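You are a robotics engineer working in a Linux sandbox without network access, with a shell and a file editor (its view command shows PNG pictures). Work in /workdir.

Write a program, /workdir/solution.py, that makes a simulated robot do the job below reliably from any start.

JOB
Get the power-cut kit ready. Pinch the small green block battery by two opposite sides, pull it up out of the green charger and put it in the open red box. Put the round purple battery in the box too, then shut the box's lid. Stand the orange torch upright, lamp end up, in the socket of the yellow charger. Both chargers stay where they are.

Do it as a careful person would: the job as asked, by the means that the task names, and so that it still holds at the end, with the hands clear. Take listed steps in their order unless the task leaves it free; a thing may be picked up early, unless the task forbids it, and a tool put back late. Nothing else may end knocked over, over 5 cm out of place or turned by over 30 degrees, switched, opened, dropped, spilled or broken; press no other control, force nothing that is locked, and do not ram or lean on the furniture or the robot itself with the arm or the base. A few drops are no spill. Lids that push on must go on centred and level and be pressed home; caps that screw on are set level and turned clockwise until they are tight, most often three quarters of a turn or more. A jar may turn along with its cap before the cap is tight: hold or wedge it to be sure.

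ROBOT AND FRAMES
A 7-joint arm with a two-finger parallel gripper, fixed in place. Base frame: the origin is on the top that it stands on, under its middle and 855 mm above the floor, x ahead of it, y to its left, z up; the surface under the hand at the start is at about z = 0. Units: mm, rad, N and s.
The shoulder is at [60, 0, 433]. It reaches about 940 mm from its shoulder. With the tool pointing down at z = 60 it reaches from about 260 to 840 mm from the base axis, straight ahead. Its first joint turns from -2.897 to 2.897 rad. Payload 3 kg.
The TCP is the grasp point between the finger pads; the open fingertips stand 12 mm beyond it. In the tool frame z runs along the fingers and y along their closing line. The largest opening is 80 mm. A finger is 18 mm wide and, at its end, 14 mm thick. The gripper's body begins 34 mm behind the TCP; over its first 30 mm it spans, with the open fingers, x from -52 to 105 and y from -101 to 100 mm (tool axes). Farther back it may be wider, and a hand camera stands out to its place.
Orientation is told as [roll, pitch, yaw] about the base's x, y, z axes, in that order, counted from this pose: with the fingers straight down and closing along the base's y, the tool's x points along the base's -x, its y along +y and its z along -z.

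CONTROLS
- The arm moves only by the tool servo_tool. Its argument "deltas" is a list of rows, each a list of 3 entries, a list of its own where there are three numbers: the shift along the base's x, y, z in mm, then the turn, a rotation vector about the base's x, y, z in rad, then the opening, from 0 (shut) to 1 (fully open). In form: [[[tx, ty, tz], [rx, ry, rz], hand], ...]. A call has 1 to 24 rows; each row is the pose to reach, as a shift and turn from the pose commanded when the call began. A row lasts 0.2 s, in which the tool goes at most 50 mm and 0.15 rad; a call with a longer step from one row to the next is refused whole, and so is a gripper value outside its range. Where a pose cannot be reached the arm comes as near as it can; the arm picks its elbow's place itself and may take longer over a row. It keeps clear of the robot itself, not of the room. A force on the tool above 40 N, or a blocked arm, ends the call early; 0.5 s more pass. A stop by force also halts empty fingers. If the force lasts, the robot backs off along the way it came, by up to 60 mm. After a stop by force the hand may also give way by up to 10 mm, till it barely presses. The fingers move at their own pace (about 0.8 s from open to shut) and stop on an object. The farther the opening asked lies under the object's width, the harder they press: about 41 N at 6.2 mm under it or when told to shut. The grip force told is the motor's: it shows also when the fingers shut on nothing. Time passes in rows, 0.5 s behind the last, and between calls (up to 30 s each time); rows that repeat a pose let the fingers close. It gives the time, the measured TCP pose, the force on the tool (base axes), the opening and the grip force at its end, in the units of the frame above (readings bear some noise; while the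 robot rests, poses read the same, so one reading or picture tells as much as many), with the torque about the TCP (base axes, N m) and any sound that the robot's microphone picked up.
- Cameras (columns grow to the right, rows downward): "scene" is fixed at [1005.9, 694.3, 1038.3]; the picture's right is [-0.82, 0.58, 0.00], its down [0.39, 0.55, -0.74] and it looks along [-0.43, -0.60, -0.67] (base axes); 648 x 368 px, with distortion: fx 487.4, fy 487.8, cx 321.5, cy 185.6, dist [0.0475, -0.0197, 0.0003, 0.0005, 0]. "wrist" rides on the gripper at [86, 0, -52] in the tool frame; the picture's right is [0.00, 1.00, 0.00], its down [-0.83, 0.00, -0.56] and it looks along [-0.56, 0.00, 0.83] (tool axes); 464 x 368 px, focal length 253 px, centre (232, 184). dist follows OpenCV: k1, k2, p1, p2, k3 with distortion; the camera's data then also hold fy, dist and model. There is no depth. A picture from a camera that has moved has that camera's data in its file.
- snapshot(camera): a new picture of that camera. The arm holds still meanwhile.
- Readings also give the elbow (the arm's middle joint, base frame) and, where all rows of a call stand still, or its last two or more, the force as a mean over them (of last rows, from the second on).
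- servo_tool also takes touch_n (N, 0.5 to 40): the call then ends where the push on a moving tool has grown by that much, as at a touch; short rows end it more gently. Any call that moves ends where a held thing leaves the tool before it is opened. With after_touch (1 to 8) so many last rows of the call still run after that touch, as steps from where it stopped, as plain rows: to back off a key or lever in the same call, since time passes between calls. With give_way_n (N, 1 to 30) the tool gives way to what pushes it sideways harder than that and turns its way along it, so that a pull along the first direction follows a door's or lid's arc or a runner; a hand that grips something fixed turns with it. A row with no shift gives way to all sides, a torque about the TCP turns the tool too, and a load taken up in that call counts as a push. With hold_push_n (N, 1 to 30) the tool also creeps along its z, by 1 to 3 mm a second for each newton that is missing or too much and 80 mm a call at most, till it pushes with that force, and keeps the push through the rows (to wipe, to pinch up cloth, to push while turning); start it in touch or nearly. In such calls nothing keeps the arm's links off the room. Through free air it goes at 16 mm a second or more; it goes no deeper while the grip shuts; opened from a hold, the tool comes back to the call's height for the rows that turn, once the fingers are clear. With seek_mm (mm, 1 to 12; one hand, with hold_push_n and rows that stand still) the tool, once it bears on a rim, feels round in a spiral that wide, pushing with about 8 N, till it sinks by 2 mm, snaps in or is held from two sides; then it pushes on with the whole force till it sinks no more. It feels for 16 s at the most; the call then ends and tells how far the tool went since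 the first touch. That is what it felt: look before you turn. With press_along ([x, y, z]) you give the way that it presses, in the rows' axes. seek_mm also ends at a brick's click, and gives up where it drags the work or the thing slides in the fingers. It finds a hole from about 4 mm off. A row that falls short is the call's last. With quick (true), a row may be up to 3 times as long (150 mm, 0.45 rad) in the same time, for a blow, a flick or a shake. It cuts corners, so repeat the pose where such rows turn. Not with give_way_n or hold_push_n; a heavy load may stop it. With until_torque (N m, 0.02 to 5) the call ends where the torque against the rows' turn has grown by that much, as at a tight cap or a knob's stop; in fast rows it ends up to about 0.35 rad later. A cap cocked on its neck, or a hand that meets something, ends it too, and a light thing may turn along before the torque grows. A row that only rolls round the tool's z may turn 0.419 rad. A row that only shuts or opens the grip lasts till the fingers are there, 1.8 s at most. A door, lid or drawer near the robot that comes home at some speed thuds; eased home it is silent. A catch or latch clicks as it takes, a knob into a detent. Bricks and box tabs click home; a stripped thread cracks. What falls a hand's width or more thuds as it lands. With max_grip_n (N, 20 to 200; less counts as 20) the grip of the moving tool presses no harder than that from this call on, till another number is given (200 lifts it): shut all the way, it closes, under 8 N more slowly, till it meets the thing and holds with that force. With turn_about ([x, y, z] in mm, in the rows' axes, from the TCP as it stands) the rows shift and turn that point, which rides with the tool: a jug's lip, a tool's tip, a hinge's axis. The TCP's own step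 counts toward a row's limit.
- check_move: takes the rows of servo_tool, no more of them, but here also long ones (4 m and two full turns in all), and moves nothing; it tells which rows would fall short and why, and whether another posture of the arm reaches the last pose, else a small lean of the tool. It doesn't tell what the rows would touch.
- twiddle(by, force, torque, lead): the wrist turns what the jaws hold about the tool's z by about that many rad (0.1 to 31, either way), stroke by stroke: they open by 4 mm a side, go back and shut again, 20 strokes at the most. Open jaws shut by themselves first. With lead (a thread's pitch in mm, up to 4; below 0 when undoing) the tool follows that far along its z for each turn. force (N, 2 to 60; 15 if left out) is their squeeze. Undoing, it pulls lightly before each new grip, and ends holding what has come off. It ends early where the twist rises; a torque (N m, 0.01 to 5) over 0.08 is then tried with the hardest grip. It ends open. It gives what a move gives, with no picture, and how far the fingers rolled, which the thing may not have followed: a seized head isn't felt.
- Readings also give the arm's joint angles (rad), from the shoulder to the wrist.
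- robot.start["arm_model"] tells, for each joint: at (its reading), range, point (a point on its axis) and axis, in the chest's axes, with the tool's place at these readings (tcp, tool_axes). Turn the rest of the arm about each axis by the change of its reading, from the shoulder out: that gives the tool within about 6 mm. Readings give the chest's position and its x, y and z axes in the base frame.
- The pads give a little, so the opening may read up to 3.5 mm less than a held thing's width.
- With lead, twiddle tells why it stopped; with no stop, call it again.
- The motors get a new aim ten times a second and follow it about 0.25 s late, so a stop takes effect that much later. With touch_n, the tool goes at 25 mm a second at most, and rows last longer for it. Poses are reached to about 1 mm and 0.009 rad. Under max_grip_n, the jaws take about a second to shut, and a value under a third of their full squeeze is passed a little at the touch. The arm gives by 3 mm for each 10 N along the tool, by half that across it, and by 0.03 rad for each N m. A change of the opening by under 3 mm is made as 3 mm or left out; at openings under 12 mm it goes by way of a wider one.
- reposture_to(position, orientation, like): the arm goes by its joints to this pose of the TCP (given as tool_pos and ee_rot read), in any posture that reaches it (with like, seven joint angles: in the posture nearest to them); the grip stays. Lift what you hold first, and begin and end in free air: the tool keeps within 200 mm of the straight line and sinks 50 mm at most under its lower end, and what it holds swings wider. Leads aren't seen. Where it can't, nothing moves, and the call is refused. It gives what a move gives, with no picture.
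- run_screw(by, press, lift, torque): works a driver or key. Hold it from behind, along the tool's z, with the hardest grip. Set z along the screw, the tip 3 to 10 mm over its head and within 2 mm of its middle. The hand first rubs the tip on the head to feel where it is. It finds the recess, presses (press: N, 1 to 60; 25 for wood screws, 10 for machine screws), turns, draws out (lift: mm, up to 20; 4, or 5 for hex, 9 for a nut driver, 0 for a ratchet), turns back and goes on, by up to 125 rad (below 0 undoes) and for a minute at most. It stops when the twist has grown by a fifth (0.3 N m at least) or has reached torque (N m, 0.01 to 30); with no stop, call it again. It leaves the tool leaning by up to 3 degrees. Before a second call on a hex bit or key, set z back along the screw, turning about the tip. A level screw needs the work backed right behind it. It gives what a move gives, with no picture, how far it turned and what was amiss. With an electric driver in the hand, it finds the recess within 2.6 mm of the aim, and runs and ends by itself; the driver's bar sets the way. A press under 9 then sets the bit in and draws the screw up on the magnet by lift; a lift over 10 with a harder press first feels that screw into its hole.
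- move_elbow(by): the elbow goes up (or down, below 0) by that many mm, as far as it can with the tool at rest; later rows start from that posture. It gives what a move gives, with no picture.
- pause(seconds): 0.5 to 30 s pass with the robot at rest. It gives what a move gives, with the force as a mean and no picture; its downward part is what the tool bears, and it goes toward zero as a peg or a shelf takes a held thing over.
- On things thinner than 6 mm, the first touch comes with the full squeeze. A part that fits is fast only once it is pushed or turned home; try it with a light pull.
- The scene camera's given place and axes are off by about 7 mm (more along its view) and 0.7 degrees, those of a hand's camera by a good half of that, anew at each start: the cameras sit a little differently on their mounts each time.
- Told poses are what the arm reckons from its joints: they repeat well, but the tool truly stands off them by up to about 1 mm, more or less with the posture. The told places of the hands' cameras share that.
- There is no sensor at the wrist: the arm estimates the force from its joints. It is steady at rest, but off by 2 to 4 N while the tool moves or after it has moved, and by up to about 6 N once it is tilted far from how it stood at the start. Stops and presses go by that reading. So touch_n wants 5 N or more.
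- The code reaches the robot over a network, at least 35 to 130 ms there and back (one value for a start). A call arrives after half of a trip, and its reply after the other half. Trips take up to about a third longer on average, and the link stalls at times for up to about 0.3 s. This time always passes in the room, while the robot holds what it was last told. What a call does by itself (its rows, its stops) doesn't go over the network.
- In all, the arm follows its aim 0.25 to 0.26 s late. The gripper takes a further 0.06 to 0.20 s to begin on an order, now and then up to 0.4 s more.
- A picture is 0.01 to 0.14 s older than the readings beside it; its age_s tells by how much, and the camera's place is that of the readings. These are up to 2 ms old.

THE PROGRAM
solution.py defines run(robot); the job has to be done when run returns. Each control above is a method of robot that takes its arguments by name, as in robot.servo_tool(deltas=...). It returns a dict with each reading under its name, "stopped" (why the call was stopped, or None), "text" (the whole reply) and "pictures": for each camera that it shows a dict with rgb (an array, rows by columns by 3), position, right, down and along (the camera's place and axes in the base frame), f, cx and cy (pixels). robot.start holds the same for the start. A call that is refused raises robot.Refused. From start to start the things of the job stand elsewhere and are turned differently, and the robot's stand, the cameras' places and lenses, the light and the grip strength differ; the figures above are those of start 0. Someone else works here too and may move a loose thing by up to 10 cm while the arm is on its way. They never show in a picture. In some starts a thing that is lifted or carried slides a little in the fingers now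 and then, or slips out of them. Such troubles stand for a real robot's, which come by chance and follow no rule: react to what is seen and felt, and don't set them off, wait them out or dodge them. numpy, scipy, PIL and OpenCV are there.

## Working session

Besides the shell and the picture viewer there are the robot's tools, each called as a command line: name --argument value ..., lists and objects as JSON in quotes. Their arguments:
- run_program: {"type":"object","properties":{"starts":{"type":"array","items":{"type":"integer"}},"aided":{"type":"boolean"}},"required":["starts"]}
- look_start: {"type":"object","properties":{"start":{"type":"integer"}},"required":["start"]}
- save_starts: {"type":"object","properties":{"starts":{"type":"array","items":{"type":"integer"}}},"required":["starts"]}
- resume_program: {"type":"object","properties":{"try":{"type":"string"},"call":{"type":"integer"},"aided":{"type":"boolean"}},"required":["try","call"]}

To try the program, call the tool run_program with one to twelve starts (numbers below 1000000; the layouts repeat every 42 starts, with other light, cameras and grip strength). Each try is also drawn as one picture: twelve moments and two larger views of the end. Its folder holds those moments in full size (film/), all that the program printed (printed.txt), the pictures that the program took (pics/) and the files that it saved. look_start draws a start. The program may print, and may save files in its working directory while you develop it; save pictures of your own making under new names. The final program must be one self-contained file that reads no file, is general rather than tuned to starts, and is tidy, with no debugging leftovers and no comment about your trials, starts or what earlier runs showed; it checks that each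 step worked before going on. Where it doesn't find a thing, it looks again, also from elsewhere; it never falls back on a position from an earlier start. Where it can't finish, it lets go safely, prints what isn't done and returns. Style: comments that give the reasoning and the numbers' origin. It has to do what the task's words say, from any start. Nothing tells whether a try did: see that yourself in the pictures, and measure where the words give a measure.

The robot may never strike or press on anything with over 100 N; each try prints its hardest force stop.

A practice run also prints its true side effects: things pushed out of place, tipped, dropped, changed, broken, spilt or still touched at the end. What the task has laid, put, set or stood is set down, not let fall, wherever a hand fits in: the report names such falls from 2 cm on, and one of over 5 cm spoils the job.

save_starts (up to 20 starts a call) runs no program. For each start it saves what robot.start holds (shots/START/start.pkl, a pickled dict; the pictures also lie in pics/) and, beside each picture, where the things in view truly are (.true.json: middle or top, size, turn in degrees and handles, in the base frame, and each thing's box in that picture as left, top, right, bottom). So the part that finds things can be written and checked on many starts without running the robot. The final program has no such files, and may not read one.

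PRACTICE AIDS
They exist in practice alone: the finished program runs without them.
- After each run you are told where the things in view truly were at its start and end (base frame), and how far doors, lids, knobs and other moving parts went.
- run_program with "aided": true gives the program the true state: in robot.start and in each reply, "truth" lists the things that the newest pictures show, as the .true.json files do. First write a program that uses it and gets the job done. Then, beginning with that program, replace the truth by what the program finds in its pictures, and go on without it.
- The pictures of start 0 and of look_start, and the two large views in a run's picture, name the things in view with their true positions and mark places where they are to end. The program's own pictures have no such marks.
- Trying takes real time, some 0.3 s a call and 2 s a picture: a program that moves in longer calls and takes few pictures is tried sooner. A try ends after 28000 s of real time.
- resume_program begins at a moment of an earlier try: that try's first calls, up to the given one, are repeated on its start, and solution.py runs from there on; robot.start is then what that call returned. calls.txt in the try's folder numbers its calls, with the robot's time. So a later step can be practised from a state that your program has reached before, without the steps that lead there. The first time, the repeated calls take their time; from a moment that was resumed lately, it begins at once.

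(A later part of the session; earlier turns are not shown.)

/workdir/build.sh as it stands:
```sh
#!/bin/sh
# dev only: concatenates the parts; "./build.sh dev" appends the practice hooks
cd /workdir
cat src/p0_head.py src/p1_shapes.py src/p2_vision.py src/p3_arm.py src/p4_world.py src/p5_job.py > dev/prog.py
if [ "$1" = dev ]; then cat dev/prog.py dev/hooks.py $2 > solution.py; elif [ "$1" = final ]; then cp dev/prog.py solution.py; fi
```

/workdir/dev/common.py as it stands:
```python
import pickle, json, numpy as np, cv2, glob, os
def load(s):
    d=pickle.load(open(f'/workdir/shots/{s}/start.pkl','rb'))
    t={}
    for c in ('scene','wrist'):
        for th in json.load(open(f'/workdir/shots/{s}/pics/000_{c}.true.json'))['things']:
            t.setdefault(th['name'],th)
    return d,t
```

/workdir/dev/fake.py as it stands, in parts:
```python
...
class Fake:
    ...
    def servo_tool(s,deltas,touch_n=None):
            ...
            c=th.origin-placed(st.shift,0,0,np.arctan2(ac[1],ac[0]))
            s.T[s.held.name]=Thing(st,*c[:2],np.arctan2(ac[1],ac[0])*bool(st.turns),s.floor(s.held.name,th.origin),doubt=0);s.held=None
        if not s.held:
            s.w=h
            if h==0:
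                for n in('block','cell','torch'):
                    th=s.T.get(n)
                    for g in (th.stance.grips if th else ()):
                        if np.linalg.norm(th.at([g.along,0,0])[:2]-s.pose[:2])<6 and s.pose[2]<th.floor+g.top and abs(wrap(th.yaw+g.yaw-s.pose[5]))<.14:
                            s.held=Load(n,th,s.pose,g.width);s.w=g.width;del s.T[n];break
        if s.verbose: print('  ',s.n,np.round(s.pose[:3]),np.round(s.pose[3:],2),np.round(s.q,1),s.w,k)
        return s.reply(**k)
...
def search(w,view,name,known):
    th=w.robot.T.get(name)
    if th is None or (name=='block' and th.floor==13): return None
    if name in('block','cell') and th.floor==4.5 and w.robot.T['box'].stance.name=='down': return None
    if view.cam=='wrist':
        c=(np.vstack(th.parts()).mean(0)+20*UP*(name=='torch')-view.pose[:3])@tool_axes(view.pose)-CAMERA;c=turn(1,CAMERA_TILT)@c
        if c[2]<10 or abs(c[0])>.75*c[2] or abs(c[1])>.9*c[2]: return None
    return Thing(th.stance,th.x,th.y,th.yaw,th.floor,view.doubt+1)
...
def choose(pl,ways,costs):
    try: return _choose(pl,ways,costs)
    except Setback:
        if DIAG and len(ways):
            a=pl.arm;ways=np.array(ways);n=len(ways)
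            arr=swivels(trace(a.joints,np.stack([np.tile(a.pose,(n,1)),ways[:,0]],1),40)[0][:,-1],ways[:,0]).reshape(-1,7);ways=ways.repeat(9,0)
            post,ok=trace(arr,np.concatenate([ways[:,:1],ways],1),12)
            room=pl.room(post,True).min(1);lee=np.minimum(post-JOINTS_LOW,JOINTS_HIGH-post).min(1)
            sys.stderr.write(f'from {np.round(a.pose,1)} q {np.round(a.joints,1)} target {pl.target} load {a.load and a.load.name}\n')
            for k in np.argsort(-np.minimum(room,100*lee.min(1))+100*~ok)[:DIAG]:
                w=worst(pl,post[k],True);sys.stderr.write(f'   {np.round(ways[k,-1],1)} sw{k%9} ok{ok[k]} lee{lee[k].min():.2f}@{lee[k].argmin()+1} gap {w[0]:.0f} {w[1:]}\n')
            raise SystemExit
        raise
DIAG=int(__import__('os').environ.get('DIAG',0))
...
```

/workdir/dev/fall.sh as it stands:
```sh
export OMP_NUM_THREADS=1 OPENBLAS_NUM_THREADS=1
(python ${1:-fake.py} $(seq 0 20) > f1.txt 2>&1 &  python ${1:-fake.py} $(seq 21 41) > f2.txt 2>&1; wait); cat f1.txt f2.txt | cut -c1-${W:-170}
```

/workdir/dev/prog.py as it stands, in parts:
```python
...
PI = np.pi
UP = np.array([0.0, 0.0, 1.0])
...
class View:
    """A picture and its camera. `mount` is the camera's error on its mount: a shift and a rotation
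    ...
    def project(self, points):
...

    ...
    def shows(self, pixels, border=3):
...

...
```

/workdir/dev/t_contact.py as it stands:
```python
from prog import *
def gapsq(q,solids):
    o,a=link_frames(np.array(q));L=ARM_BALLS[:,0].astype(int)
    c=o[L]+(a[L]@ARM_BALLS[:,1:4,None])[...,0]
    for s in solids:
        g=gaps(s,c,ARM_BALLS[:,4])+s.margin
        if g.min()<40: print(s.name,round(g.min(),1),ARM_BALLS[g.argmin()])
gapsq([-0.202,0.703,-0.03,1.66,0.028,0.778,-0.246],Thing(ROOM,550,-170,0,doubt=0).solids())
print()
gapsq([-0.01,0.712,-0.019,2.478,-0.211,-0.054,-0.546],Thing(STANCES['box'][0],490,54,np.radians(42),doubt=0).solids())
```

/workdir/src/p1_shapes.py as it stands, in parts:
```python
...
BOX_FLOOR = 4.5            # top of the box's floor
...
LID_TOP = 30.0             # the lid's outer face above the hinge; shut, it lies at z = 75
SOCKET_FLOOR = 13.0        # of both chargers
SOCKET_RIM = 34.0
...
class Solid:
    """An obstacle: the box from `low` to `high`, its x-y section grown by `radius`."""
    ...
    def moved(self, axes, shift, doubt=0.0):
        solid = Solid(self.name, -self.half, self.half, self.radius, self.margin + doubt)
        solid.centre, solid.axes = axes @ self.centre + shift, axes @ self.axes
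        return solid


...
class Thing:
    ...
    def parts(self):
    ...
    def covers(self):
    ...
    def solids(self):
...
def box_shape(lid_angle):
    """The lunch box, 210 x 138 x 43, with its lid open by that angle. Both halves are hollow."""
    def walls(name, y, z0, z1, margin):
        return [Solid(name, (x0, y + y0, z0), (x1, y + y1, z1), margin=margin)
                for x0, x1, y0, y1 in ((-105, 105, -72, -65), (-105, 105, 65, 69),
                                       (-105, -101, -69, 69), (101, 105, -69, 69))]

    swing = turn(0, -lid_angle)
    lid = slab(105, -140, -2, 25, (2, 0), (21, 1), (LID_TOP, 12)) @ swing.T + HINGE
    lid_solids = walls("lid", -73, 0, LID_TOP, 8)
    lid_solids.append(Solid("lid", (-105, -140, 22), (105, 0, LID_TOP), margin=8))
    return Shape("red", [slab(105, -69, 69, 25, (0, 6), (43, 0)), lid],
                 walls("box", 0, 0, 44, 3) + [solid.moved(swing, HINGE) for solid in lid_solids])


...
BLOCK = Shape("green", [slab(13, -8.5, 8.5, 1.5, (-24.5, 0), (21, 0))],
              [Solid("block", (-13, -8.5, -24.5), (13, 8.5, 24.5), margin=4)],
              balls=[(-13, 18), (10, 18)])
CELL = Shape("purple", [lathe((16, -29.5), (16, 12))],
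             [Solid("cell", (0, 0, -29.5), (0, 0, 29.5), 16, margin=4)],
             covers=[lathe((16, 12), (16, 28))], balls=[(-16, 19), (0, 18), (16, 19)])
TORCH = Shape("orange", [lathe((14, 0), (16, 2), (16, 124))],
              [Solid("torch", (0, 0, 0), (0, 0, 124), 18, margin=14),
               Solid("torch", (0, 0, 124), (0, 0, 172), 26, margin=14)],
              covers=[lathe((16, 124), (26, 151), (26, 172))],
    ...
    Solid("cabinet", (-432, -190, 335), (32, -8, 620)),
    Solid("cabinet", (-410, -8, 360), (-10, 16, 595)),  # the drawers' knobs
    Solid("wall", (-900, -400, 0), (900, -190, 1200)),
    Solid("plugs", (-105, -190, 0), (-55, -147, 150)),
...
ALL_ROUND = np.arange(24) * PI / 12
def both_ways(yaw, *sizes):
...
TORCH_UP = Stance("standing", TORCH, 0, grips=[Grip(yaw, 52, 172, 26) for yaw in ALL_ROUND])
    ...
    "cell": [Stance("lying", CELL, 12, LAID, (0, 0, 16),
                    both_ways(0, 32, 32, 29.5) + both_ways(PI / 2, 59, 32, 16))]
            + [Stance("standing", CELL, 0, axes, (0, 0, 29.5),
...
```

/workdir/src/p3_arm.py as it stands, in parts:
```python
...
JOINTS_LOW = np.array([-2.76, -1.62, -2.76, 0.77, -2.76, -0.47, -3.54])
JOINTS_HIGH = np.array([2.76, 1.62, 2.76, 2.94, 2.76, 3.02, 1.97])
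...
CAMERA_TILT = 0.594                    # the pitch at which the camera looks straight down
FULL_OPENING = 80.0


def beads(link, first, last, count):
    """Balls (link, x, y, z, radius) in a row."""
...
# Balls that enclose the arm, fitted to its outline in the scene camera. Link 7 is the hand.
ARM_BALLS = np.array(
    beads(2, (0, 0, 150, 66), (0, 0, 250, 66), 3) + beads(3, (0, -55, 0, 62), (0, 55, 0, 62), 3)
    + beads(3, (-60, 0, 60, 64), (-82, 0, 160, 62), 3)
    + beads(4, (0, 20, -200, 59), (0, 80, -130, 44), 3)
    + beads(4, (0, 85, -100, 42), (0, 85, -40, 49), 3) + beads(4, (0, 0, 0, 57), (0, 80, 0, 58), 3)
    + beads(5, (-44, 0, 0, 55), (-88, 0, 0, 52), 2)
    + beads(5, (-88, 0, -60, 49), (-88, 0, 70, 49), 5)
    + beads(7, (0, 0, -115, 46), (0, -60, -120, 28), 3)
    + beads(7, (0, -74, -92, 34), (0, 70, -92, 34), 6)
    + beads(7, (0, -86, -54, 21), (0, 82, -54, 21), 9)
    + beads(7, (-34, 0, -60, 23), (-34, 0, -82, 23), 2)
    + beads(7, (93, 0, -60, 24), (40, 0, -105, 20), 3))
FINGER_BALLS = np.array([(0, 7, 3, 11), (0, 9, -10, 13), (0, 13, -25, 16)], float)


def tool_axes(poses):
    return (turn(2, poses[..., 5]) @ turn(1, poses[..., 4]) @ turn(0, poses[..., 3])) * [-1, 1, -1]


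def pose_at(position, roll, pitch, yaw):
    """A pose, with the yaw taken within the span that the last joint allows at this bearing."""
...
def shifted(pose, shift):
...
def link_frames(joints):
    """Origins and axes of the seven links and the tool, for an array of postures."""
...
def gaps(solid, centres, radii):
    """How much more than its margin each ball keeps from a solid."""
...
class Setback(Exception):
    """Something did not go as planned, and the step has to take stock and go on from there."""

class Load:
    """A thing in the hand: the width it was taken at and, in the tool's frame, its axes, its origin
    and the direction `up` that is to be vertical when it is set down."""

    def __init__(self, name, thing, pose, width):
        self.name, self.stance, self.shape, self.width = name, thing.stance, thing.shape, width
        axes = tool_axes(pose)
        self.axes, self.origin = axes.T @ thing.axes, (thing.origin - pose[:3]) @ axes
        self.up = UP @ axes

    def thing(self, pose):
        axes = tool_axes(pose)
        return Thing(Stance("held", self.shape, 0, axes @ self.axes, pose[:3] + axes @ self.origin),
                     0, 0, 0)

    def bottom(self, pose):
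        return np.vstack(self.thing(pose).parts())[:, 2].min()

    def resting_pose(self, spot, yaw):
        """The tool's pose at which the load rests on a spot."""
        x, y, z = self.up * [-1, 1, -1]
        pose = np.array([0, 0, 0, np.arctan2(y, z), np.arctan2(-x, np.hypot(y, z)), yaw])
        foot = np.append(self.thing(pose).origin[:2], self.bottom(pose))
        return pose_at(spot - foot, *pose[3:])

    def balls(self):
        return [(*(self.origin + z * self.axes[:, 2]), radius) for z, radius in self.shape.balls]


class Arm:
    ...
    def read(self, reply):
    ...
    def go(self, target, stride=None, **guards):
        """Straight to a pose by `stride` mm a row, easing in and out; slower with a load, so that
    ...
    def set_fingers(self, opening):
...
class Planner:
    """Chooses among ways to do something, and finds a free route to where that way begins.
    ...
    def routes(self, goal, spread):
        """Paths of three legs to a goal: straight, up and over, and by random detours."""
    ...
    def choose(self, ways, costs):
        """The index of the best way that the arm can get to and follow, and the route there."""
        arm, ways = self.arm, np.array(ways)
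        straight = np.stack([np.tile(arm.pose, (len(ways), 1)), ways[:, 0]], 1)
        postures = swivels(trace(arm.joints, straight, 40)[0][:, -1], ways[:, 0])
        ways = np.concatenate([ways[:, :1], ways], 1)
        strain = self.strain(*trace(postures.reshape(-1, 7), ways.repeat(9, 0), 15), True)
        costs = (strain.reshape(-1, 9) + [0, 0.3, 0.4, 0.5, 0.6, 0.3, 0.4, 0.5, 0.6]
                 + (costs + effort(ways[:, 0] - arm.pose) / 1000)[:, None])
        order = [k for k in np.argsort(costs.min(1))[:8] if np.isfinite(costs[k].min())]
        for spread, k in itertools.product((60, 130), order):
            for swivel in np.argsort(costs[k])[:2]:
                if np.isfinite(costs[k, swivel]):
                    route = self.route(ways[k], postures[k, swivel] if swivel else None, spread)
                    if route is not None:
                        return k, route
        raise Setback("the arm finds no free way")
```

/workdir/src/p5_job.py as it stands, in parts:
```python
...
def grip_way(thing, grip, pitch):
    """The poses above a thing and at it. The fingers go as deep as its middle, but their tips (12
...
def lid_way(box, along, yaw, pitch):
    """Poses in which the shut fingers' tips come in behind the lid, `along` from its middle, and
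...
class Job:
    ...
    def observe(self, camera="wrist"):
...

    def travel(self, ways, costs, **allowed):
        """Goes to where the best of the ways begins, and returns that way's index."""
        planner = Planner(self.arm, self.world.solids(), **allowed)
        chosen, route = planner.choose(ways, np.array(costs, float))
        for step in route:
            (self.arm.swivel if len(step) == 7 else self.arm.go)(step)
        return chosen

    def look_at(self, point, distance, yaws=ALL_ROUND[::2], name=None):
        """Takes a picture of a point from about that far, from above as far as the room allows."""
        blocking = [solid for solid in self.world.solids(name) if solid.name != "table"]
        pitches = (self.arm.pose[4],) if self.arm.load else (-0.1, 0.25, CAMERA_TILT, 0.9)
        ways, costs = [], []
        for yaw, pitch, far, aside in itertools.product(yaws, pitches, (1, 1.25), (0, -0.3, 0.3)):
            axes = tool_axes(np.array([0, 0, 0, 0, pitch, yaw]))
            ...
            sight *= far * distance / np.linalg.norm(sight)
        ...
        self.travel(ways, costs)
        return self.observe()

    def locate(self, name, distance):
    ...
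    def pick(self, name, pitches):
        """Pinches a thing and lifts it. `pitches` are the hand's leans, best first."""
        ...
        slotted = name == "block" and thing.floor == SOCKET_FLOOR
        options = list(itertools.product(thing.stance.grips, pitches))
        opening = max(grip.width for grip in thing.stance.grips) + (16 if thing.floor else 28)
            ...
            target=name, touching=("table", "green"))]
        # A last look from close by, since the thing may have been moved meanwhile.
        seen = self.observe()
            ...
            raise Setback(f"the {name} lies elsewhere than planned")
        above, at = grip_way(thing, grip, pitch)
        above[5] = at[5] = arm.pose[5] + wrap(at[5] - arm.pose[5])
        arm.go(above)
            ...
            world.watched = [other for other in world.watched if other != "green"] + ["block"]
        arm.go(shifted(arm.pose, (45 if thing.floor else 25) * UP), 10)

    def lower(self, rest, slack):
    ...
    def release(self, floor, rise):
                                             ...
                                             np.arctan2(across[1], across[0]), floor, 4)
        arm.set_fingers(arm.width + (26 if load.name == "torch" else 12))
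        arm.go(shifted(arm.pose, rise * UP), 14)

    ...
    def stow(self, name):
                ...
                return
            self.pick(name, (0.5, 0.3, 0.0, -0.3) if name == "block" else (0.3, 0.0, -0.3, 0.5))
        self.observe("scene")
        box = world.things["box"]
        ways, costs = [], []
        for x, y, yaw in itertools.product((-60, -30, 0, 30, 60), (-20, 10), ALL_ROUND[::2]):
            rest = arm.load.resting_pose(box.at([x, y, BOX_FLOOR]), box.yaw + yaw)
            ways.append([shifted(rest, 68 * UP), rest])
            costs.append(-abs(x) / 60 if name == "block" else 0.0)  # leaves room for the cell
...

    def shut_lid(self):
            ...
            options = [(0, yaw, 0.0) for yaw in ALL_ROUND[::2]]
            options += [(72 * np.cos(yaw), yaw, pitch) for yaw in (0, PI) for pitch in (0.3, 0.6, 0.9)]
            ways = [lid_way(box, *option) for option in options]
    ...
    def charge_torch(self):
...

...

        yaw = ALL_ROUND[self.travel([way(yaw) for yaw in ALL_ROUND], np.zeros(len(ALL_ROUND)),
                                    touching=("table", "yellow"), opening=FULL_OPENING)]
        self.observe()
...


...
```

```bash
cd /workdir; ls src dev; cat src/p5_job.py | sed -n 1,30p; sed -n '/^class Planner/,/def routes/p' src/p3_arm.py
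```

```text
dev:
col.py
common.py
f1.txt
f2.txt
fake.py
fall.sh
fitns.py
hooks.py
kin.py
layouts.txt
lib0.py
lib1.py
m_scene0.png
m_scene12.png
m_scene24.png
m_scene36.png
m_wrist0.png
m_wrist12.png
m_wrist24.png
m_wrist36.png
prog.py
t_contact.py
t_dims.py
t_dims2.py
t_find.py
t_mask.py
t_room.py
v.png
v2.png

src:
p0_head.py
p1_shapes.py
p2_vision.py
p3_arm.py
p4_world.py
p5_job.py


# --------------------------------------------------------------------------------------- job

def grip_way(thing, grip, pitch):
    """The poses above a thing and at it. The fingers go as deep as its middle, but their tips (12
    past the TCP, 18 wide) stay 3 over what it rests in, and the palm (34 behind) 5 off its top."""
    ground = SOCKET_RIM if thing.floor == SOCKET_FLOOR else thing.floor
    top, cos, sin = thing.floor + grip.top, np.cos(pitch), abs(np.sin(pitch))
    z = max(thing.floor + grip.top / 2, ground + 12 * cos + 9 * sin + 3,
            top - (29 - grip.reach * sin) / cos)
    at = pose_at([*thing.at([grip.along, 0, 0])[:2], z], 0, pitch, thing.yaw + grip.yaw)
    return [shifted(at, (top + 42 - z) * UP), at]


def lid_way(box, along, yaw, pitch):
    """Poses in which the shut fingers' tips come in behind the lid, `along` from its middle, and
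    follow its arc, 118 from the hinge. Along any other line the lid would drag the light box."""
    extent = 9 * abs(np.sin(yaw)) + 14 * abs(np.cos(yaw))  # of the fingers, toward the lid
    tips = np.array([box.at(HINGE + turn(0, -angle) @ [along, -118, LID_TOP] + [0, extent, 0])
                     for angle in np.radians([111, 100, 88, 76, 64, 52, 40, 28, 16])])
    first = pose_at(tips[0], 0, pitch, box.yaw + yaw)
    fingers = tool_axes(first)[:, 2]
    return [shifted(first, -52 * fingers)] + [shifted(first, tip - tips[0] - 12 * fingers)
                                              for tip in tips]


class Job:
    def __init__(self, robot):
        self.robot, self.arm, self.world = robot, Arm(robot), World(robot)
class Planner:
    """Chooses among ways to do something, and finds a free route to where that way begins.

    A way is a short path of poses that is laid out to fit the hand to its `target`. On it the
    fingers and the load may touch the solids named in `touching`. `opening` is the widest that the
    fingers will need."""

    def __init__(self, arm, solids, target=None, touching=(), opening=0.0):
        self.arm, self.solids, self.target, self.touching = arm, solids, target, touching
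        half = max(arm.width, opening) / 2
        loose = [(7, x, side * (half + y), z, radius)
                 for side in (-1, 1) for x, y, z, radius in FINGER_BALLS]
        loose += [(7, *ball) for ball in arm.load.balls()] if arm.load else []
        self.balls = np.vstack([ARM_BALLS, loose])
        self.random = np.random.default_rng(0)
        # Where the arm already stands closer than it should, it only must not come closer still.
        centres = self.centres(arm.joints)
        self.credit = [np.maximum(2 - gaps(solid, centres, self.balls[:, 4]), 0)
                       for solid in solids]

    def centres(self, joints):
        origins, axes = link_frames(joints)
        links = self.balls[:, 0].astype(int)
        return origins[..., links, :] + (axes[..., links, :, :] @ self.balls[:, 1:4, None])[..., 0]

    def room(self, joints, working):
        """The least gap to any solid, for each posture."""
        centres = self.centres(joints)
        flat = centres.reshape(-1, len(self.balls), 3)
        low, high = flat.min(0), flat.max(0)
        least = np.full(joints.shape[:-1], 100.0)
        for solid, credit in zip(self.solids, self.credit):
            span = np.linalg.norm(high - low, axis=1) / 2
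            near = gaps(solid, (low + high) / 2, self.balls[:, 4] + span) < 40
            if working and solid.name in self.touching:
                near[len(ARM_BALLS):] = False
            if working and solid.name == self.target:
                near &= self.balls[:, 0] < 7
            if near.any():
                gap = gaps(solid, centres[..., near, :], self.balls[near, 4])
                least = np.minimum(least, (gap if working else gap + credit[near]).min(-1))
        return least

    def strain(self, postures, kept, working):
        """For each row of postures a cost for tight places and for joints near their limits, which
        is infinite where the arm cannot go."""
        leeway = np.minimum(postures - np.minimum(JOINTS_LOW, self.arm.joints - 0.02),
                            np.maximum(JOINTS_HIGH, self.arm.joints + 0.02) - postures).min(-1)
        kept = kept & (leeway >= 0).all(1)
        costs = np.full(len(kept), np.inf)
        if kept.any():
            room = self.room(postures[kept], working)
            strain = 2 * np.maximum(1 - room / 25, 0) ** 2 + np.maximum(1 - leeway[kept] / 0.3, 0) ** 2
            costs[kept] = np.where(room.min(1) >= 0, strain.max(1) + strain.mean(1), np.inf)
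        return costs

    def routes(self, goal, spread):
```

```bash
cd /workdir; python - <<'EOF'
p='src/p3_arm.py';s=open(p).read()
a=s.index('ARM_BALLS = np.array(');b=s.index('def tool_axes(')
s=s[:a]+'''ARM_BALLS = np.array(
    beads(2, (0, 0, 150, 64), (0, 0, 250, 64), 3) + beads(3, (0, -55, 0, 60), (0, 55, 0, 60), 4)
    + beads(3, (-60, 0, 60, 62), (-82, 0, 160, 60), 3)
    + beads(4, (0, 20, -200, 57), (0, 80, -130, 42), 3)
    + beads(4, (0, 85, -100, 40), (0, 85, -40, 47), 3) + beads(4, (0, 0, 0, 55), (0, 78, 0, 55), 3)
    + beads(5, (-44, 0, 0, 52), (-88, 0, 0, 50), 2)
    + beads(5, (-88, 0, -38, 50), (-88, 0, 66, 47), 5)
    + beads(7, (0, 0, -122, 46), (0, -60, -120, 28), 3)
    + beads(7, (0, -76, -80, 28), (0, 73, -80, 28), 7)
    + beads(7, (0, -83, -54, 20), (0, 81, -54, 20), 10)
    + beads(7, (-34, 0, -59, 22), (-34, 0, -82, 22), 2)
    + beads(7, (92, 0, -60, 23), (40, 0, -105, 19), 3))
# The same for a finger (x, y, z, radius), with y from its pad's face.
FINGER_BALLS = np.array([(0, 7, 3, 10), (0, 9, -10, 12), (0, 12, -24, 14)], float)


'''+s[b:]
a=s.index('class Planner:');b=s.index('    def routes(self')
s=s[:a]+'''class Planner:
    """Chooses among ways to do something, and finds a free route to where that way begins.

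    A way is a short path of poses that is laid out to fit the hand to its `target`. On it the
    fingers and the load may touch the solids named in `touching`."""

    def __init__(self, arm, solids, opening, target=None, touching=()):
        self.arm, self.solids, self.target, self.touching = arm, solids, target, touching
        loose = [(7, x, side * (opening / 2 + y), z, radius)
                 for side in (-1, 1) for x, y, z, radius in FINGER_BALLS]
        loose += [(7, *ball) for ball in arm.load.balls()] if arm.load else []
        self.balls = np.vstack([ARM_BALLS, loose])
        self.random = np.random.default_rng(0)
        # Where the arm already stands closer than it should, it only must not come closer still.
        centres = self.centres(arm.joints)
        self.credit = [np.maximum(2 - gaps(solid, centres, self.balls[:, 4]), 0)
                       for solid in solids]

    def centres(self, joints):
        origins, axes = link_frames(joints)
        links = self.balls[:, 0].astype(int)
        return origins[..., links, :] + (axes[..., links, :, :] @ self.balls[:, 1:4, None])[..., 0]

    def room(self, postures, working):
        """For each named obstacle nearby, its least gap to the arm in each posture."""
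        centres = self.centres(postures)
        low, high = centres.min((0, 1)), centres.max((0, 1))
        sweep = self.balls[:, 4] + np.linalg.norm(high - low, axis=1) / 2
        least = {}
        for solid, credit in zip(self.solids, self.credit):
            near = gaps(solid, (low + high) / 2, sweep) < COMFORT
            if working and solid.name in self.touching:
                near[len(ARM_BALLS):] = False
            if working and solid.name == self.target:
                near &= self.balls[:, 0] < 7
            if near.any():
                gap = gaps(solid, centres[..., near, :], self.balls[near, 4])
                gap = (gap if working else gap + credit[near]).min(-1)
                least[solid.name] = np.minimum(least.get(solid.name, gap), gap)
        return least

    def strain(self, postures, kept, working):
        """For each row of postures a cost for tight places and for joints near their limits, which
        is infinite where the arm cannot go."""
        def squeeze(share):
            tight = np.maximum(1 - share, 0) ** 2
            return np.where(share.min(1) >= 0, tight.max(1) + tight.mean(1), np.inf)

        leeway = np.minimum(postures - np.minimum(JOINTS_LOW, self.arm.joints - 0.02),
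                            np.maximum(JOINTS_HIGH, self.arm.joints + 0.02) - postures).min(-1)
        costs = np.where(kept, squeeze(leeway / 0.3), np.inf)
        able = np.isfinite(costs)
        if able.any():
            for name, gap in self.room(postures[able], working).items():
                costs[able] += squeeze(gap / COMFORT) * (0.5 if name in ("table", "box") else 2)
        return costs

'''+s[b:]
s=s.replace("FULL_OPENING = 80.0\n","FULL_OPENING = 80.0\nCOMFORT = 25.0                         # room beyond a solid's margin that is kept where it can be\n")
open(p,'w').write(s)

p='src/p1_shapes.py';s=open(p).read()
s=s.replace('''        solid = Solid(self.name, -self.half, self.half, self.radius, self.margin + doubt)
        solid.centre, solid.axes = axes @ self.centre + shift, axes @ self.axes
''','''        """The solid turned and shifted, and grown by a doubt of its place on the table."""
        half = self.half + doubt * np.linalg.norm((axes @ self.axes)[:2], axis=0)
        solid = Solid(self.name, -half, half, self.radius, self.margin)
        solid.centre, solid.axes = axes @ self.centre + shift, axes @ self.axes
''')
s=s.replace('walls("lid", -73, 0, LID_TOP, 8)','walls("lid", -71, 0, LID_TOP - 4, 5)').replace('(-105, -140, 22), (105, 0, LID_TOP), margin=8)','(-97, -132, 22), (97, -10, LID_TOP), margin=5)').replace('walls("box", 0, 0, 44, 3)','walls("box", 0, 0, 43, 2)')
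s=s.replace("((-105, 105, -72, -65), (-105, 105, 65, 69),","((-105, 105, -71, -65), (-105, 105, 65, 69),")
s=s.replace("(13, 8.5, 24.5), margin=4)","(13, 8.5, 24.5), margin=1)").replace("16, margin=4)","16, margin=2)").replace("18, margin=14","17, margin=8").replace("26, margin=14","26, margin=8")
s=s.replace('''    Solid("cabinet", (-410, -8, 360), (-10, 16, 595)),  # the drawers' knobs
''','''    *[Solid("cabinet", (x - 11, -8, 364), (x + 11, 16, 590))  # the drawers' knobs
      for x in (-31, -144, -257, -370)],
''')
s=s.replace('''both_ways(0, 32, 32, 29.5) + both_ways(PI / 2, 59, 32, 16))]''','''both_ways(0, 32, 32, 29.5) + both_ways(0, 32, 32, 29.5, 14)
                    + both_ways(0, 32, 32, 29.5, -14) + both_ways(PI / 2, 59, 32, 16))]''')
open(p,'w').write(s)
EOF
./build.sh; cd dev; python t_contact.py; python - <<'EOF'
from common import *
from prog import *
ims=[]
L=[]
for s in range(46):
    d,t=load(s);c=d['pictures']['scene'];v=View(c,np.zeros(6),0);p=v.project(np.array(d['tool_pos'])+[0,0,150])
    if v.shows(p,60): L.append((np.linalg.norm(np.array(c['position'])-d['tool_pos']),s))
for _,s in sorted(L)[:4]:
    d,t=load(s);v=View(d['pictures']['scene'],np.zeros(6),0);S=3
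    im=cv2.resize(v.rgb[:,:,::-1],None,fx=S,fy=S,interpolation=cv2.INTER_CUBIC)
    B=np.vstack([ARM_BALLS]+[[(7,x,sd*(40+y),z,r)] for sd in(-1,1) for x,y,z,r in FINGER_BALLS])
    o,a=link_frames(np.array(d['joint angles']));K=B[:,0].astype(int);c=o[K]+(a[K]@B[:,1:4,None])[...,0]
    m=np.zeros(im.shape[:2],np.uint8)
    for cc,r in zip(c,B[:,4]):
        cv2.circle(m,tuple(((v.project(cc)+.5)*S).astype(int)),int(r*v.focal[0]/((cc-v.told_place)@v.told_axes[:,2])*S),1,-1)
    cv2.drawContours(im,cv2.findContours(m,cv2.RETR_LIST,cv2.CHAIN_APPROX_NONE)[0],-1,(0,220,0),1)
    x,y=(v.project(np.array(d['tool_pos'])+[0,0,140])*S).astype(int);im=cv2.copyMakeBorder(im,300,300,300,300,cv2.BORDER_CONSTANT)
    ims.append(im[y+40:y+560,x+20:x+580])
cv2.imwrite('v.png',np.vstack([np.hstack(ims[:2]),np.hstack(ims[2:])]))
EOF
```

```text
cabinet 8.4 [  3.   0. -55.   0.  60.]
cabinet 2.3 [  3. -82.   0. 160.  60.]
cabinet 13.7 [  3. -71.   0. 110.  61.]
cabinet -5.2 [  3.   0. -55.   0.  60.]

box 15.7 [  7.           0.         -46.55555556 -54.          20.        ]
box 17.3 [  7.   0.  81. -54.  20.]
box 26.1 [  7.  92.   0. -60.  23.]
lid -0.9 [ 4.  0. 78.  0. 55.]
lid 14.1 [  7.   0.  81. -54.  20.]
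lid 6.4 [ 4.  0. 78.  0. 55.]
lid 21.8 [ 4.  0. 78.  0. 55.]
```

View /workdir/dev/v.png

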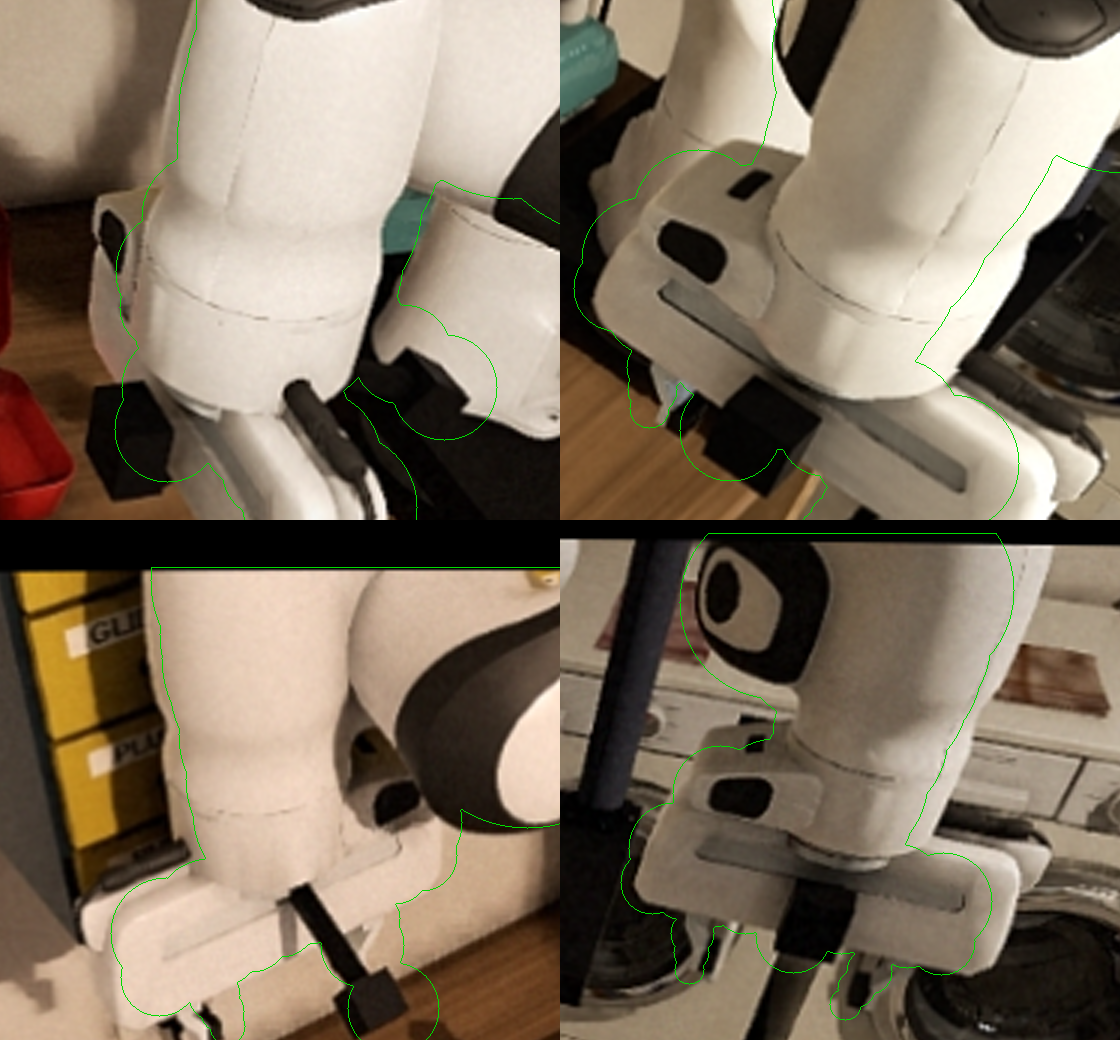

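```bash
cd /workdir; python - <<'EOF'
p='src/p3_arm.py';s=open(p).read()
s=s.replace('''    + beads(7, (0, 0, -122, 46), (0, -60, -120, 28), 3)
''','''    + beads(7, (0, 0, -122, 46), (0, -62, -126, 31), 3)
    + beads(7, (0, 45, -116, 20), (0, 80, -104, 24), 2)
''').replace('''    + beads(7, (-34, 0, -59, 22), (-34, 0, -82, 22), 2)
''','''    + beads(7, (-41, -9, -53, 14), (-41, 9, -53, 14), 2) + [(7, -33, 0, -78, 26)]
''').replace("(0, 78, 0, 55), 3)","(0, 78, 0, 57), 3)")
s=s.replace('''    def resting_pose(self, spot, yaw):
        """The tool's pose at which the load rests on a spot."""
        x, y, z = self.up * [-1, 1, -1]
        pose = np.array([0, 0, 0, np.arctan2(y, z), np.arctan2(-x, np.hypot(y, z)), yaw])
''','''    def resting_pose(self, spot, yaw, lean=0.0):
        """The tool's pose at which the load rests on a spot, level or with that much more pitch."""
        x, y, z = self.up * [-1, 1, -1]
        pose = np.array([0, 0, 0, np.arctan2(y, z), np.arctan2(-x, np.hypot(y, z)) + lean, yaw])
''')
s=s.replace('''        return np.vstack(self.thing(pose).parts())[:, 2].min()''','''        thing = self.thing(pose)
        return np.vstack(thing.parts() + thing.covers())[:, 2].min()''')
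open(p,'w').write(s)

p='src/p5_job.py';s=open(p).read()
a=s.index('def grip_way(');b=s.index('def lid_way(')
s=s[:a]+'''def grip_way(thing, grip, pitch):
    """The poses before a thing, at it, and with it lifted. The fingers go as deep as its middle,
    but their tips (12 past the TCP, 18 wide) stay 3 over what it rests in, and the palm (34 behind
    the TCP) stays 5 off its top."""
    ground = SOCKET_RIM if thing.floor == SOCKET_FLOOR else thing.floor
    top, cos, sin = thing.floor + grip.top, np.cos(pitch), abs(np.sin(pitch))
    jut = (grip.reach + grip.along * np.cos(grip.yaw) * -np.sign(pitch)) * sin
    z = max(thing.floor + grip.top / 2, ground + 12 * cos + 9 * sin + 3, top - (29 - jut) / cos)
    at = pose_at([*thing.at([grip.along, 0, 0])[:2], z], 0, pitch, thing.yaw + grip.yaw)
    standoff = (top - z) * cos + jut + 28
    lift = {0.0: 22, BOX_FLOOR: 55, SOCKET_FLOOR: 30}[thing.floor]
    return [shifted(at, -standoff * tool_axes(at)[:, 2]), at, shifted(at, lift * UP)]


'''+s[b:]
s=s.replace("[shifted(first, -52 * fingers)]","[shifted(first, -60 * fingers)]")
s=s.replace('''    def travel(self, ways, costs, **allowed):
        """Goes to where the best of the ways begins, and returns that way's index."""
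        planner = Planner(self.arm, self.world.solids(), **allowed)
        chosen, route = planner.choose(ways, np.array(costs, float))
''','''    def travel(self, ways, costs, opening=None, **allowed):
        """Goes to where the best of the ways begins, and returns that way's index. Empty fingers
        are first set to `opening`; with a load, room is kept for opening them that far."""
        arm = self.arm
        planner = Planner(arm, self.world.solids(), opening or arm.width, **allowed)
        chosen, route = planner.choose(ways, np.array(costs, float))
        if opening and not arm.load and abs(opening - arm.width) > 2:
            arm.set_fingers(opening)
''').replace("(self.arm.swivel if len(step) == 7 else self.arm.go)(step)","(arm.swivel if len(step) == 7 else arm.go)(step)")
a=s.index("        options = list(itertools.product(thing.stance.grips, pitches))");b=s.index("        # A last look from close by")
s=s[:a]+'''        # The fingers open by about 10 more to each side; a wide grip is the second choice.
        narrow = [grip for grip in thing.stance.grips if grip.width < 40]
        groups = [group for group in (narrow, [grip for grip in thing.stance.grips
                                               if grip not in narrow]) if group]
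        for grips in groups:
            options = list(itertools.product(grips, pitches))
            opening = min(max(grip.width for grip in grips) + (28 if name == "torch" else 18), 80)
            try:
                grip, pitch = options[self.travel(
                    [grip_way(thing, *option) for option in options],
                    [0.4 * pitches.index(pitch) + abs(grip.along) / 14 for grip, pitch in options],
                    opening, target=name, touching=("table", "green"))]
                break
            except NoWay:
                if grips is groups[-1]:
                    raise
'''+s[b:]
s=s.replace('''        above, at = grip_way(thing, grip, pitch)
        above[5] = at[5] =''','''        above, at, lifted = grip_way(thing, grip, pitch)
        above[5] = at[5] = lifted[5] =''')
s=s.replace("        arm.go(shifted(arm.pose, (45 if thing.floor else 25) * UP), 10)\n","        arm.go(shifted(arm.pose, (lifted[2] - at[2]) * UP), 10)\n")
s=s.replace('''self.pick(name, (0.5, 0.3, 0.0, -0.3) if name == "block" else (0.3, 0.0, -0.3, 0.5))''','''self.pick(name, (0.3, 0.5, 0.0, -0.3, 0.7, -0.45, 0.85))''')
a=s.index("        for x, y, yaw in itertools.product((-60");b=s.index("        self.observe()\n        now =")
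s=s[:a]+'''        for x, y, yaw, lean in itertools.product((-66, -33, 0, 33, 66), (-36, -12, 15),
                                                 ALL_ROUND[::2], leans):
            rest = arm.load.resting_pose(box.at([x, y, BOX_FLOOR]), box.yaw + yaw, lean)
            ways.append([shifted(rest, 62 * UP), rest])
            costs.append(5 * abs(lean) - (abs(x) / 40 if name == "block" else 0))
        above, rest = ways[self.travel(ways, costs, arm.width + 10, touching=("table",))]
'''+s[b:]
s=s.replace('''        box = world.things["box"]
        ways, costs = [], []
''','''        box = world.things["box"]
        level = arm.load.resting_pose(box.place, 0)[4]
        leans = {0.0, float(np.clip(0.25 - level, -0.25, 0.25))}
        ways, costs = [], []
''')
s=s.replace("26 if load.name == \"torch\" else 12","26 if load.name == \"torch\" else 10")
s=s.replace("for pitch in (0.3, 0.6, 0.9)]","for pitch in (0.3, 0.6, 0.9, 1.2)]")
s=s.replace('''np.zeros(len(ALL_ROUND)),
                                    touching=("table", "yellow"), opening=FULL_OPENING)]''','''np.zeros(len(ALL_ROUND)),
                                    FULL_OPENING, touching=("table", "yellow"))]''')
open(p,'w').write(s)
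p='src/p3_arm.py';s=open(p).read()
s=s.replace('''class Load:''','''class NoWay(Setback):
    """The arm cannot get there as things stand."""


class Load:''').replace('raise Setback("the arm finds no free way")','raise NoWay("the arm finds no free way")')
open(p,'w').write(s)
p='dev/fake.py';s=open(p).read()
s=s.replace("room=pl.room(post,True).min(1);","room=np.min([g.min(1) for g in pl.room(post,True).values()]+[np.full(len(post),99)],0);")
s=s.replace("        if DIAG and len(ways):","        if DIAG and len(ways) and not (pl.target=='cell' and pl.balls[len(ARM_BALLS)+3,2]<40):")
s=s.replace("{w[1:]}","{w[1:3]}").replace("np.linalg.norm(th.at([g.along,0,0])[:2]-s.pose[:2])<6","np.linalg.norm(th.at([g.along,0,0])[:2]-s.pose[:2])<5")
s=s.replace("c=(np.vstack(th.parts()).mean(0)+20*UP*(name=='torch')-view.pose[:3])","c=(np.vstack(th.parts()).mean(0)+45*UP*(name=='torch' and th.stance is TORCH_UP)-view.pose[:3])")
open(p,'w').write(s)
EOF
./build.sh; cd dev; DIAG=1 sh fall.sh
```

```text
from [ 652.5 -159.7  228.8    0.     0.6    1.3] q [ 0.6  0.8 -0.8  1.9 -0.1  0.8 -1.3] target block load None
   [ 550.  -220.    81.8    0.     0.5    0. ] sw6 okTrue lee0.33@2 gap -2 ('torch', [5, -88, 0, 40, 48])
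^ 0
1 OK  194s 108c 26p sw3 dev9 cpu20   the lid shut: the lid has not come down
2 OK  140s 81c 20p sw3 dev9 cpu13   
3 OK  131s 76c 20p sw2 dev7 cpu13   
4 OK  159s 86c 20p sw4 dev6 cpu16 [('unreached', 59)]  
from [491.2  50.3 186.    0.    0.6  -1.6] q [ 0.   0.2 -0.   2.5  1.   0.7  0.6] target cell load None
   [747.    2.   39.1   0.   -0.3  -1.6] sw7 okTrue lee0.16@2 gap -22 ('lid', [4, 0, 0, 0, 55])
^ 5
6 BAD 234s 128c 28p sw1 dev7 cpu22   the lid shut: the lid has not come down | Not done: the lid shut, the torch in its charger
7 OK  140s 82c 20p sw5 dev10 cpu12   
from [427.4  59.  190.9   0.    0.2   0.5] q [ 0.6  0.1 -0.4  2.7 -0.1  0.6 -0.3] target cell load None
   [614.  -36.   39.7   0.   -0.4   2.4] sw8 okTrue lee0.53@7 gap -17 ('lid', [7, -41, -9, -53, 14])
^ 8
9 OK  135s 78c 20p sw2 dev10 cpu12   
10 BAD 242s 127c 28p sw1 dev4 cpu22   the lid shut: the lid has not come down | Not done: the lid shut, the torch in its charger
11 OK  134s 75c 20p sw1 dev7 cpu14   
12 OK  163s 87c 20p sw3 dev10 cpu28   
13 OK  147s 84c 20p sw2 dev1 cpu13   
14 BAD 234s 119c 28p sw2 dev7 cpu35   the lid shut: the lid has not come down | Not done: the lid shut, the torch in its charger
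from [455.1 -60.3 312.8   0.    0.6   1. ] q [ 1.7  1.  -1.6  2.5  0.5  1.1 -1.5] target lid load None
   [477.2 -19.  118.4   0.    0.   -2.1] sw0 okTrue lee0.26@4 gap -10 ('cabinet', [5, -88, 0, 0, 50])
^ 15
from [ 702.5 -159.7  228.8    0.     0.6    1.3] q [ 0.2  0.7 -0.3  1.7 -0.5  1.  -1.1] target block load None
   [ 600.  -220.    81.7    0.     0.8    0. ] sw1 okTrue lee-0.15@4 gap -15 ('lid', [7, 0, 34, -24, 14])
^ 16
17 OK  196s 103c 26p sw1 dev7 cpu19 [('unreached', 81)]  the lid shut: the lid has not come down
18 OK  150s 81c 20p sw4 dev15 cpu27   
19 BAD 237s 124c 28p sw1 dev7 cpu24   the lid shut: the lid has not come down | Not done: the lid shut, the torch in its charger
20 BAD 276s 140c 28p sw3 dev15 cpu27   the lid shut: the lid has not come down | Not done: the lid shut, the torch in its charger
21 BAD 236s 125c 28p sw1 dev7 cpu25   the lid shut: the lid has not come down | Not done: the lid shut, the torch in its charger
22 BAD 270s 139c 28p sw4 dev3 cpu31 [('unreached', 47), ('unreached', 50)]  the lid shut: the lid has not come down | Not done: the lid shut, the torch in its charger
23 OK  133s 75c 20p sw2 dev8 cpu12 [('unreached', 51)]  
24 OK  142s 82c 20p sw3 dev10 cpu13   
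25 OK  133s 75c 20p sw1 dev7 cpu12   
from [495.1  21.  190.9   0.    0.2   2.1] q [ 0.6  0.2 -0.6  2.6 -0.5  0.2 -1.5] target cell load None
   [819.  -36.   39.1   0.    0.3  -1.5] sw8 okTrue lee-0.15@2 gap -27 ('torch', [7, 0, 73, -80, 28])
^ 26
27 BAD 228s 129c 28p sw3 dev16 cpu19 [('unreached', 54), ('unreached', 58)]  the lid shut: the lid has not come down | Not done: the lid shut, the torch in its charger
28 OK  138s 78c 20p sw1 dev1 cpu13   
from [570.1 -84.2 216.1   0.    0.6   1.3] q [ 0.6  0.4 -0.6  2.2 -0.5  0.8 -0.9] target block load None
   [ 550.  -170.    81.7    0.     0.8    1.6] sw2 okTrue lee0.75@2 gap -6 ('torch', [7, 0, -83, -54, 20])
^ 29
from [ 550.  -220.    81.8    0.     0.5    0. ] q [ 0.5  1.2 -0.9  1.8  0.8  1.2 -0.8] target None load block
   [400.9 -20.   45.4   0.    0.2  -0.2] sw7 okTrue lee0.34@2 gap 28 ('box', [7, -2, 0, 4, 18])
^ 30
31 OK  151s 85c 20p sw4 dev8 cpu33   
32 BAD 240s 124c 28p sw2 dev9 cpu23   the lid shut: the lid has not come down | Not done: the lid shut, the torch in its charger
from [ 520.1 -134.2  216.1    0.     0.6    1.3] q [-0.8  0.3  0.7  2.3 -1.   1.  -0.6] target block load None
   [ 500.  -220.    81.1    0.     0.3    1.6] sw8 okTrue lee0.55@6 gap -7 ('cabinet', [4, 0, 0, 0, 55])
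^ 33
34 OK  128s 74c 20p sw1 dev7 cpu13   
from [ 24.5 376.8 312.8   0.    0.6   2.1] q [ 2.   0.  -0.2  2.4 -0.2  1.3 -0.2] target lid load None
   [-24.  429.4 117.8   0.    0.3   3.1] sw5 okTrue lee-0.03@4 gap -7 ('stand', [4, 0, 78, 0, 57])
^ 35
36 OK  147s 80c 20p sw3 dev14 cpu19   
from [ 652.5 -159.7  228.8    0.     0.6    1.3] q [ 0.1  0.6 -0.3  1.9 -0.6  0.9 -1. ] target block load None
   [ 550.  -220.    81.1    0.     0.3    1.6] sw5 okTrue lee0.61@6 gap -8 ('torch', [7, -33, 0, -78, 26])
^ 37
from [588.  -80.   39.7   0.   -0.4   2.9] q [ 0.3  1.  -0.4  1.8  0.5  1.  -3.4] target None load cell
   [411.4 -41.4  28.6   0.   -0.2   0.2] sw8 okTrue lee0.29@4 gap 12 ('box', [7, 92, 0, -60, 23])
^ 38
from [ 501.3 -116.3  262.8    0.     0.9    1.9] q [ 0.3  0.1 -0.4  2.6 -1.5  0.8 -0.7] target block load None
   [ 550.  -220.    81.1    0.     0.3    0. ] sw8 okTrue lee0.53@2 gap -13 ('cabinet', [5, -88, 0, -38, 50])
^ 39
40 BAD 233s 120c 28p sw1 dev7 cpu23   the lid shut: the lid has not come down | Not done: the lid shut, the torch in its charger
41 OK  140s 78c 20p sw2 dev10 cpu15   
```

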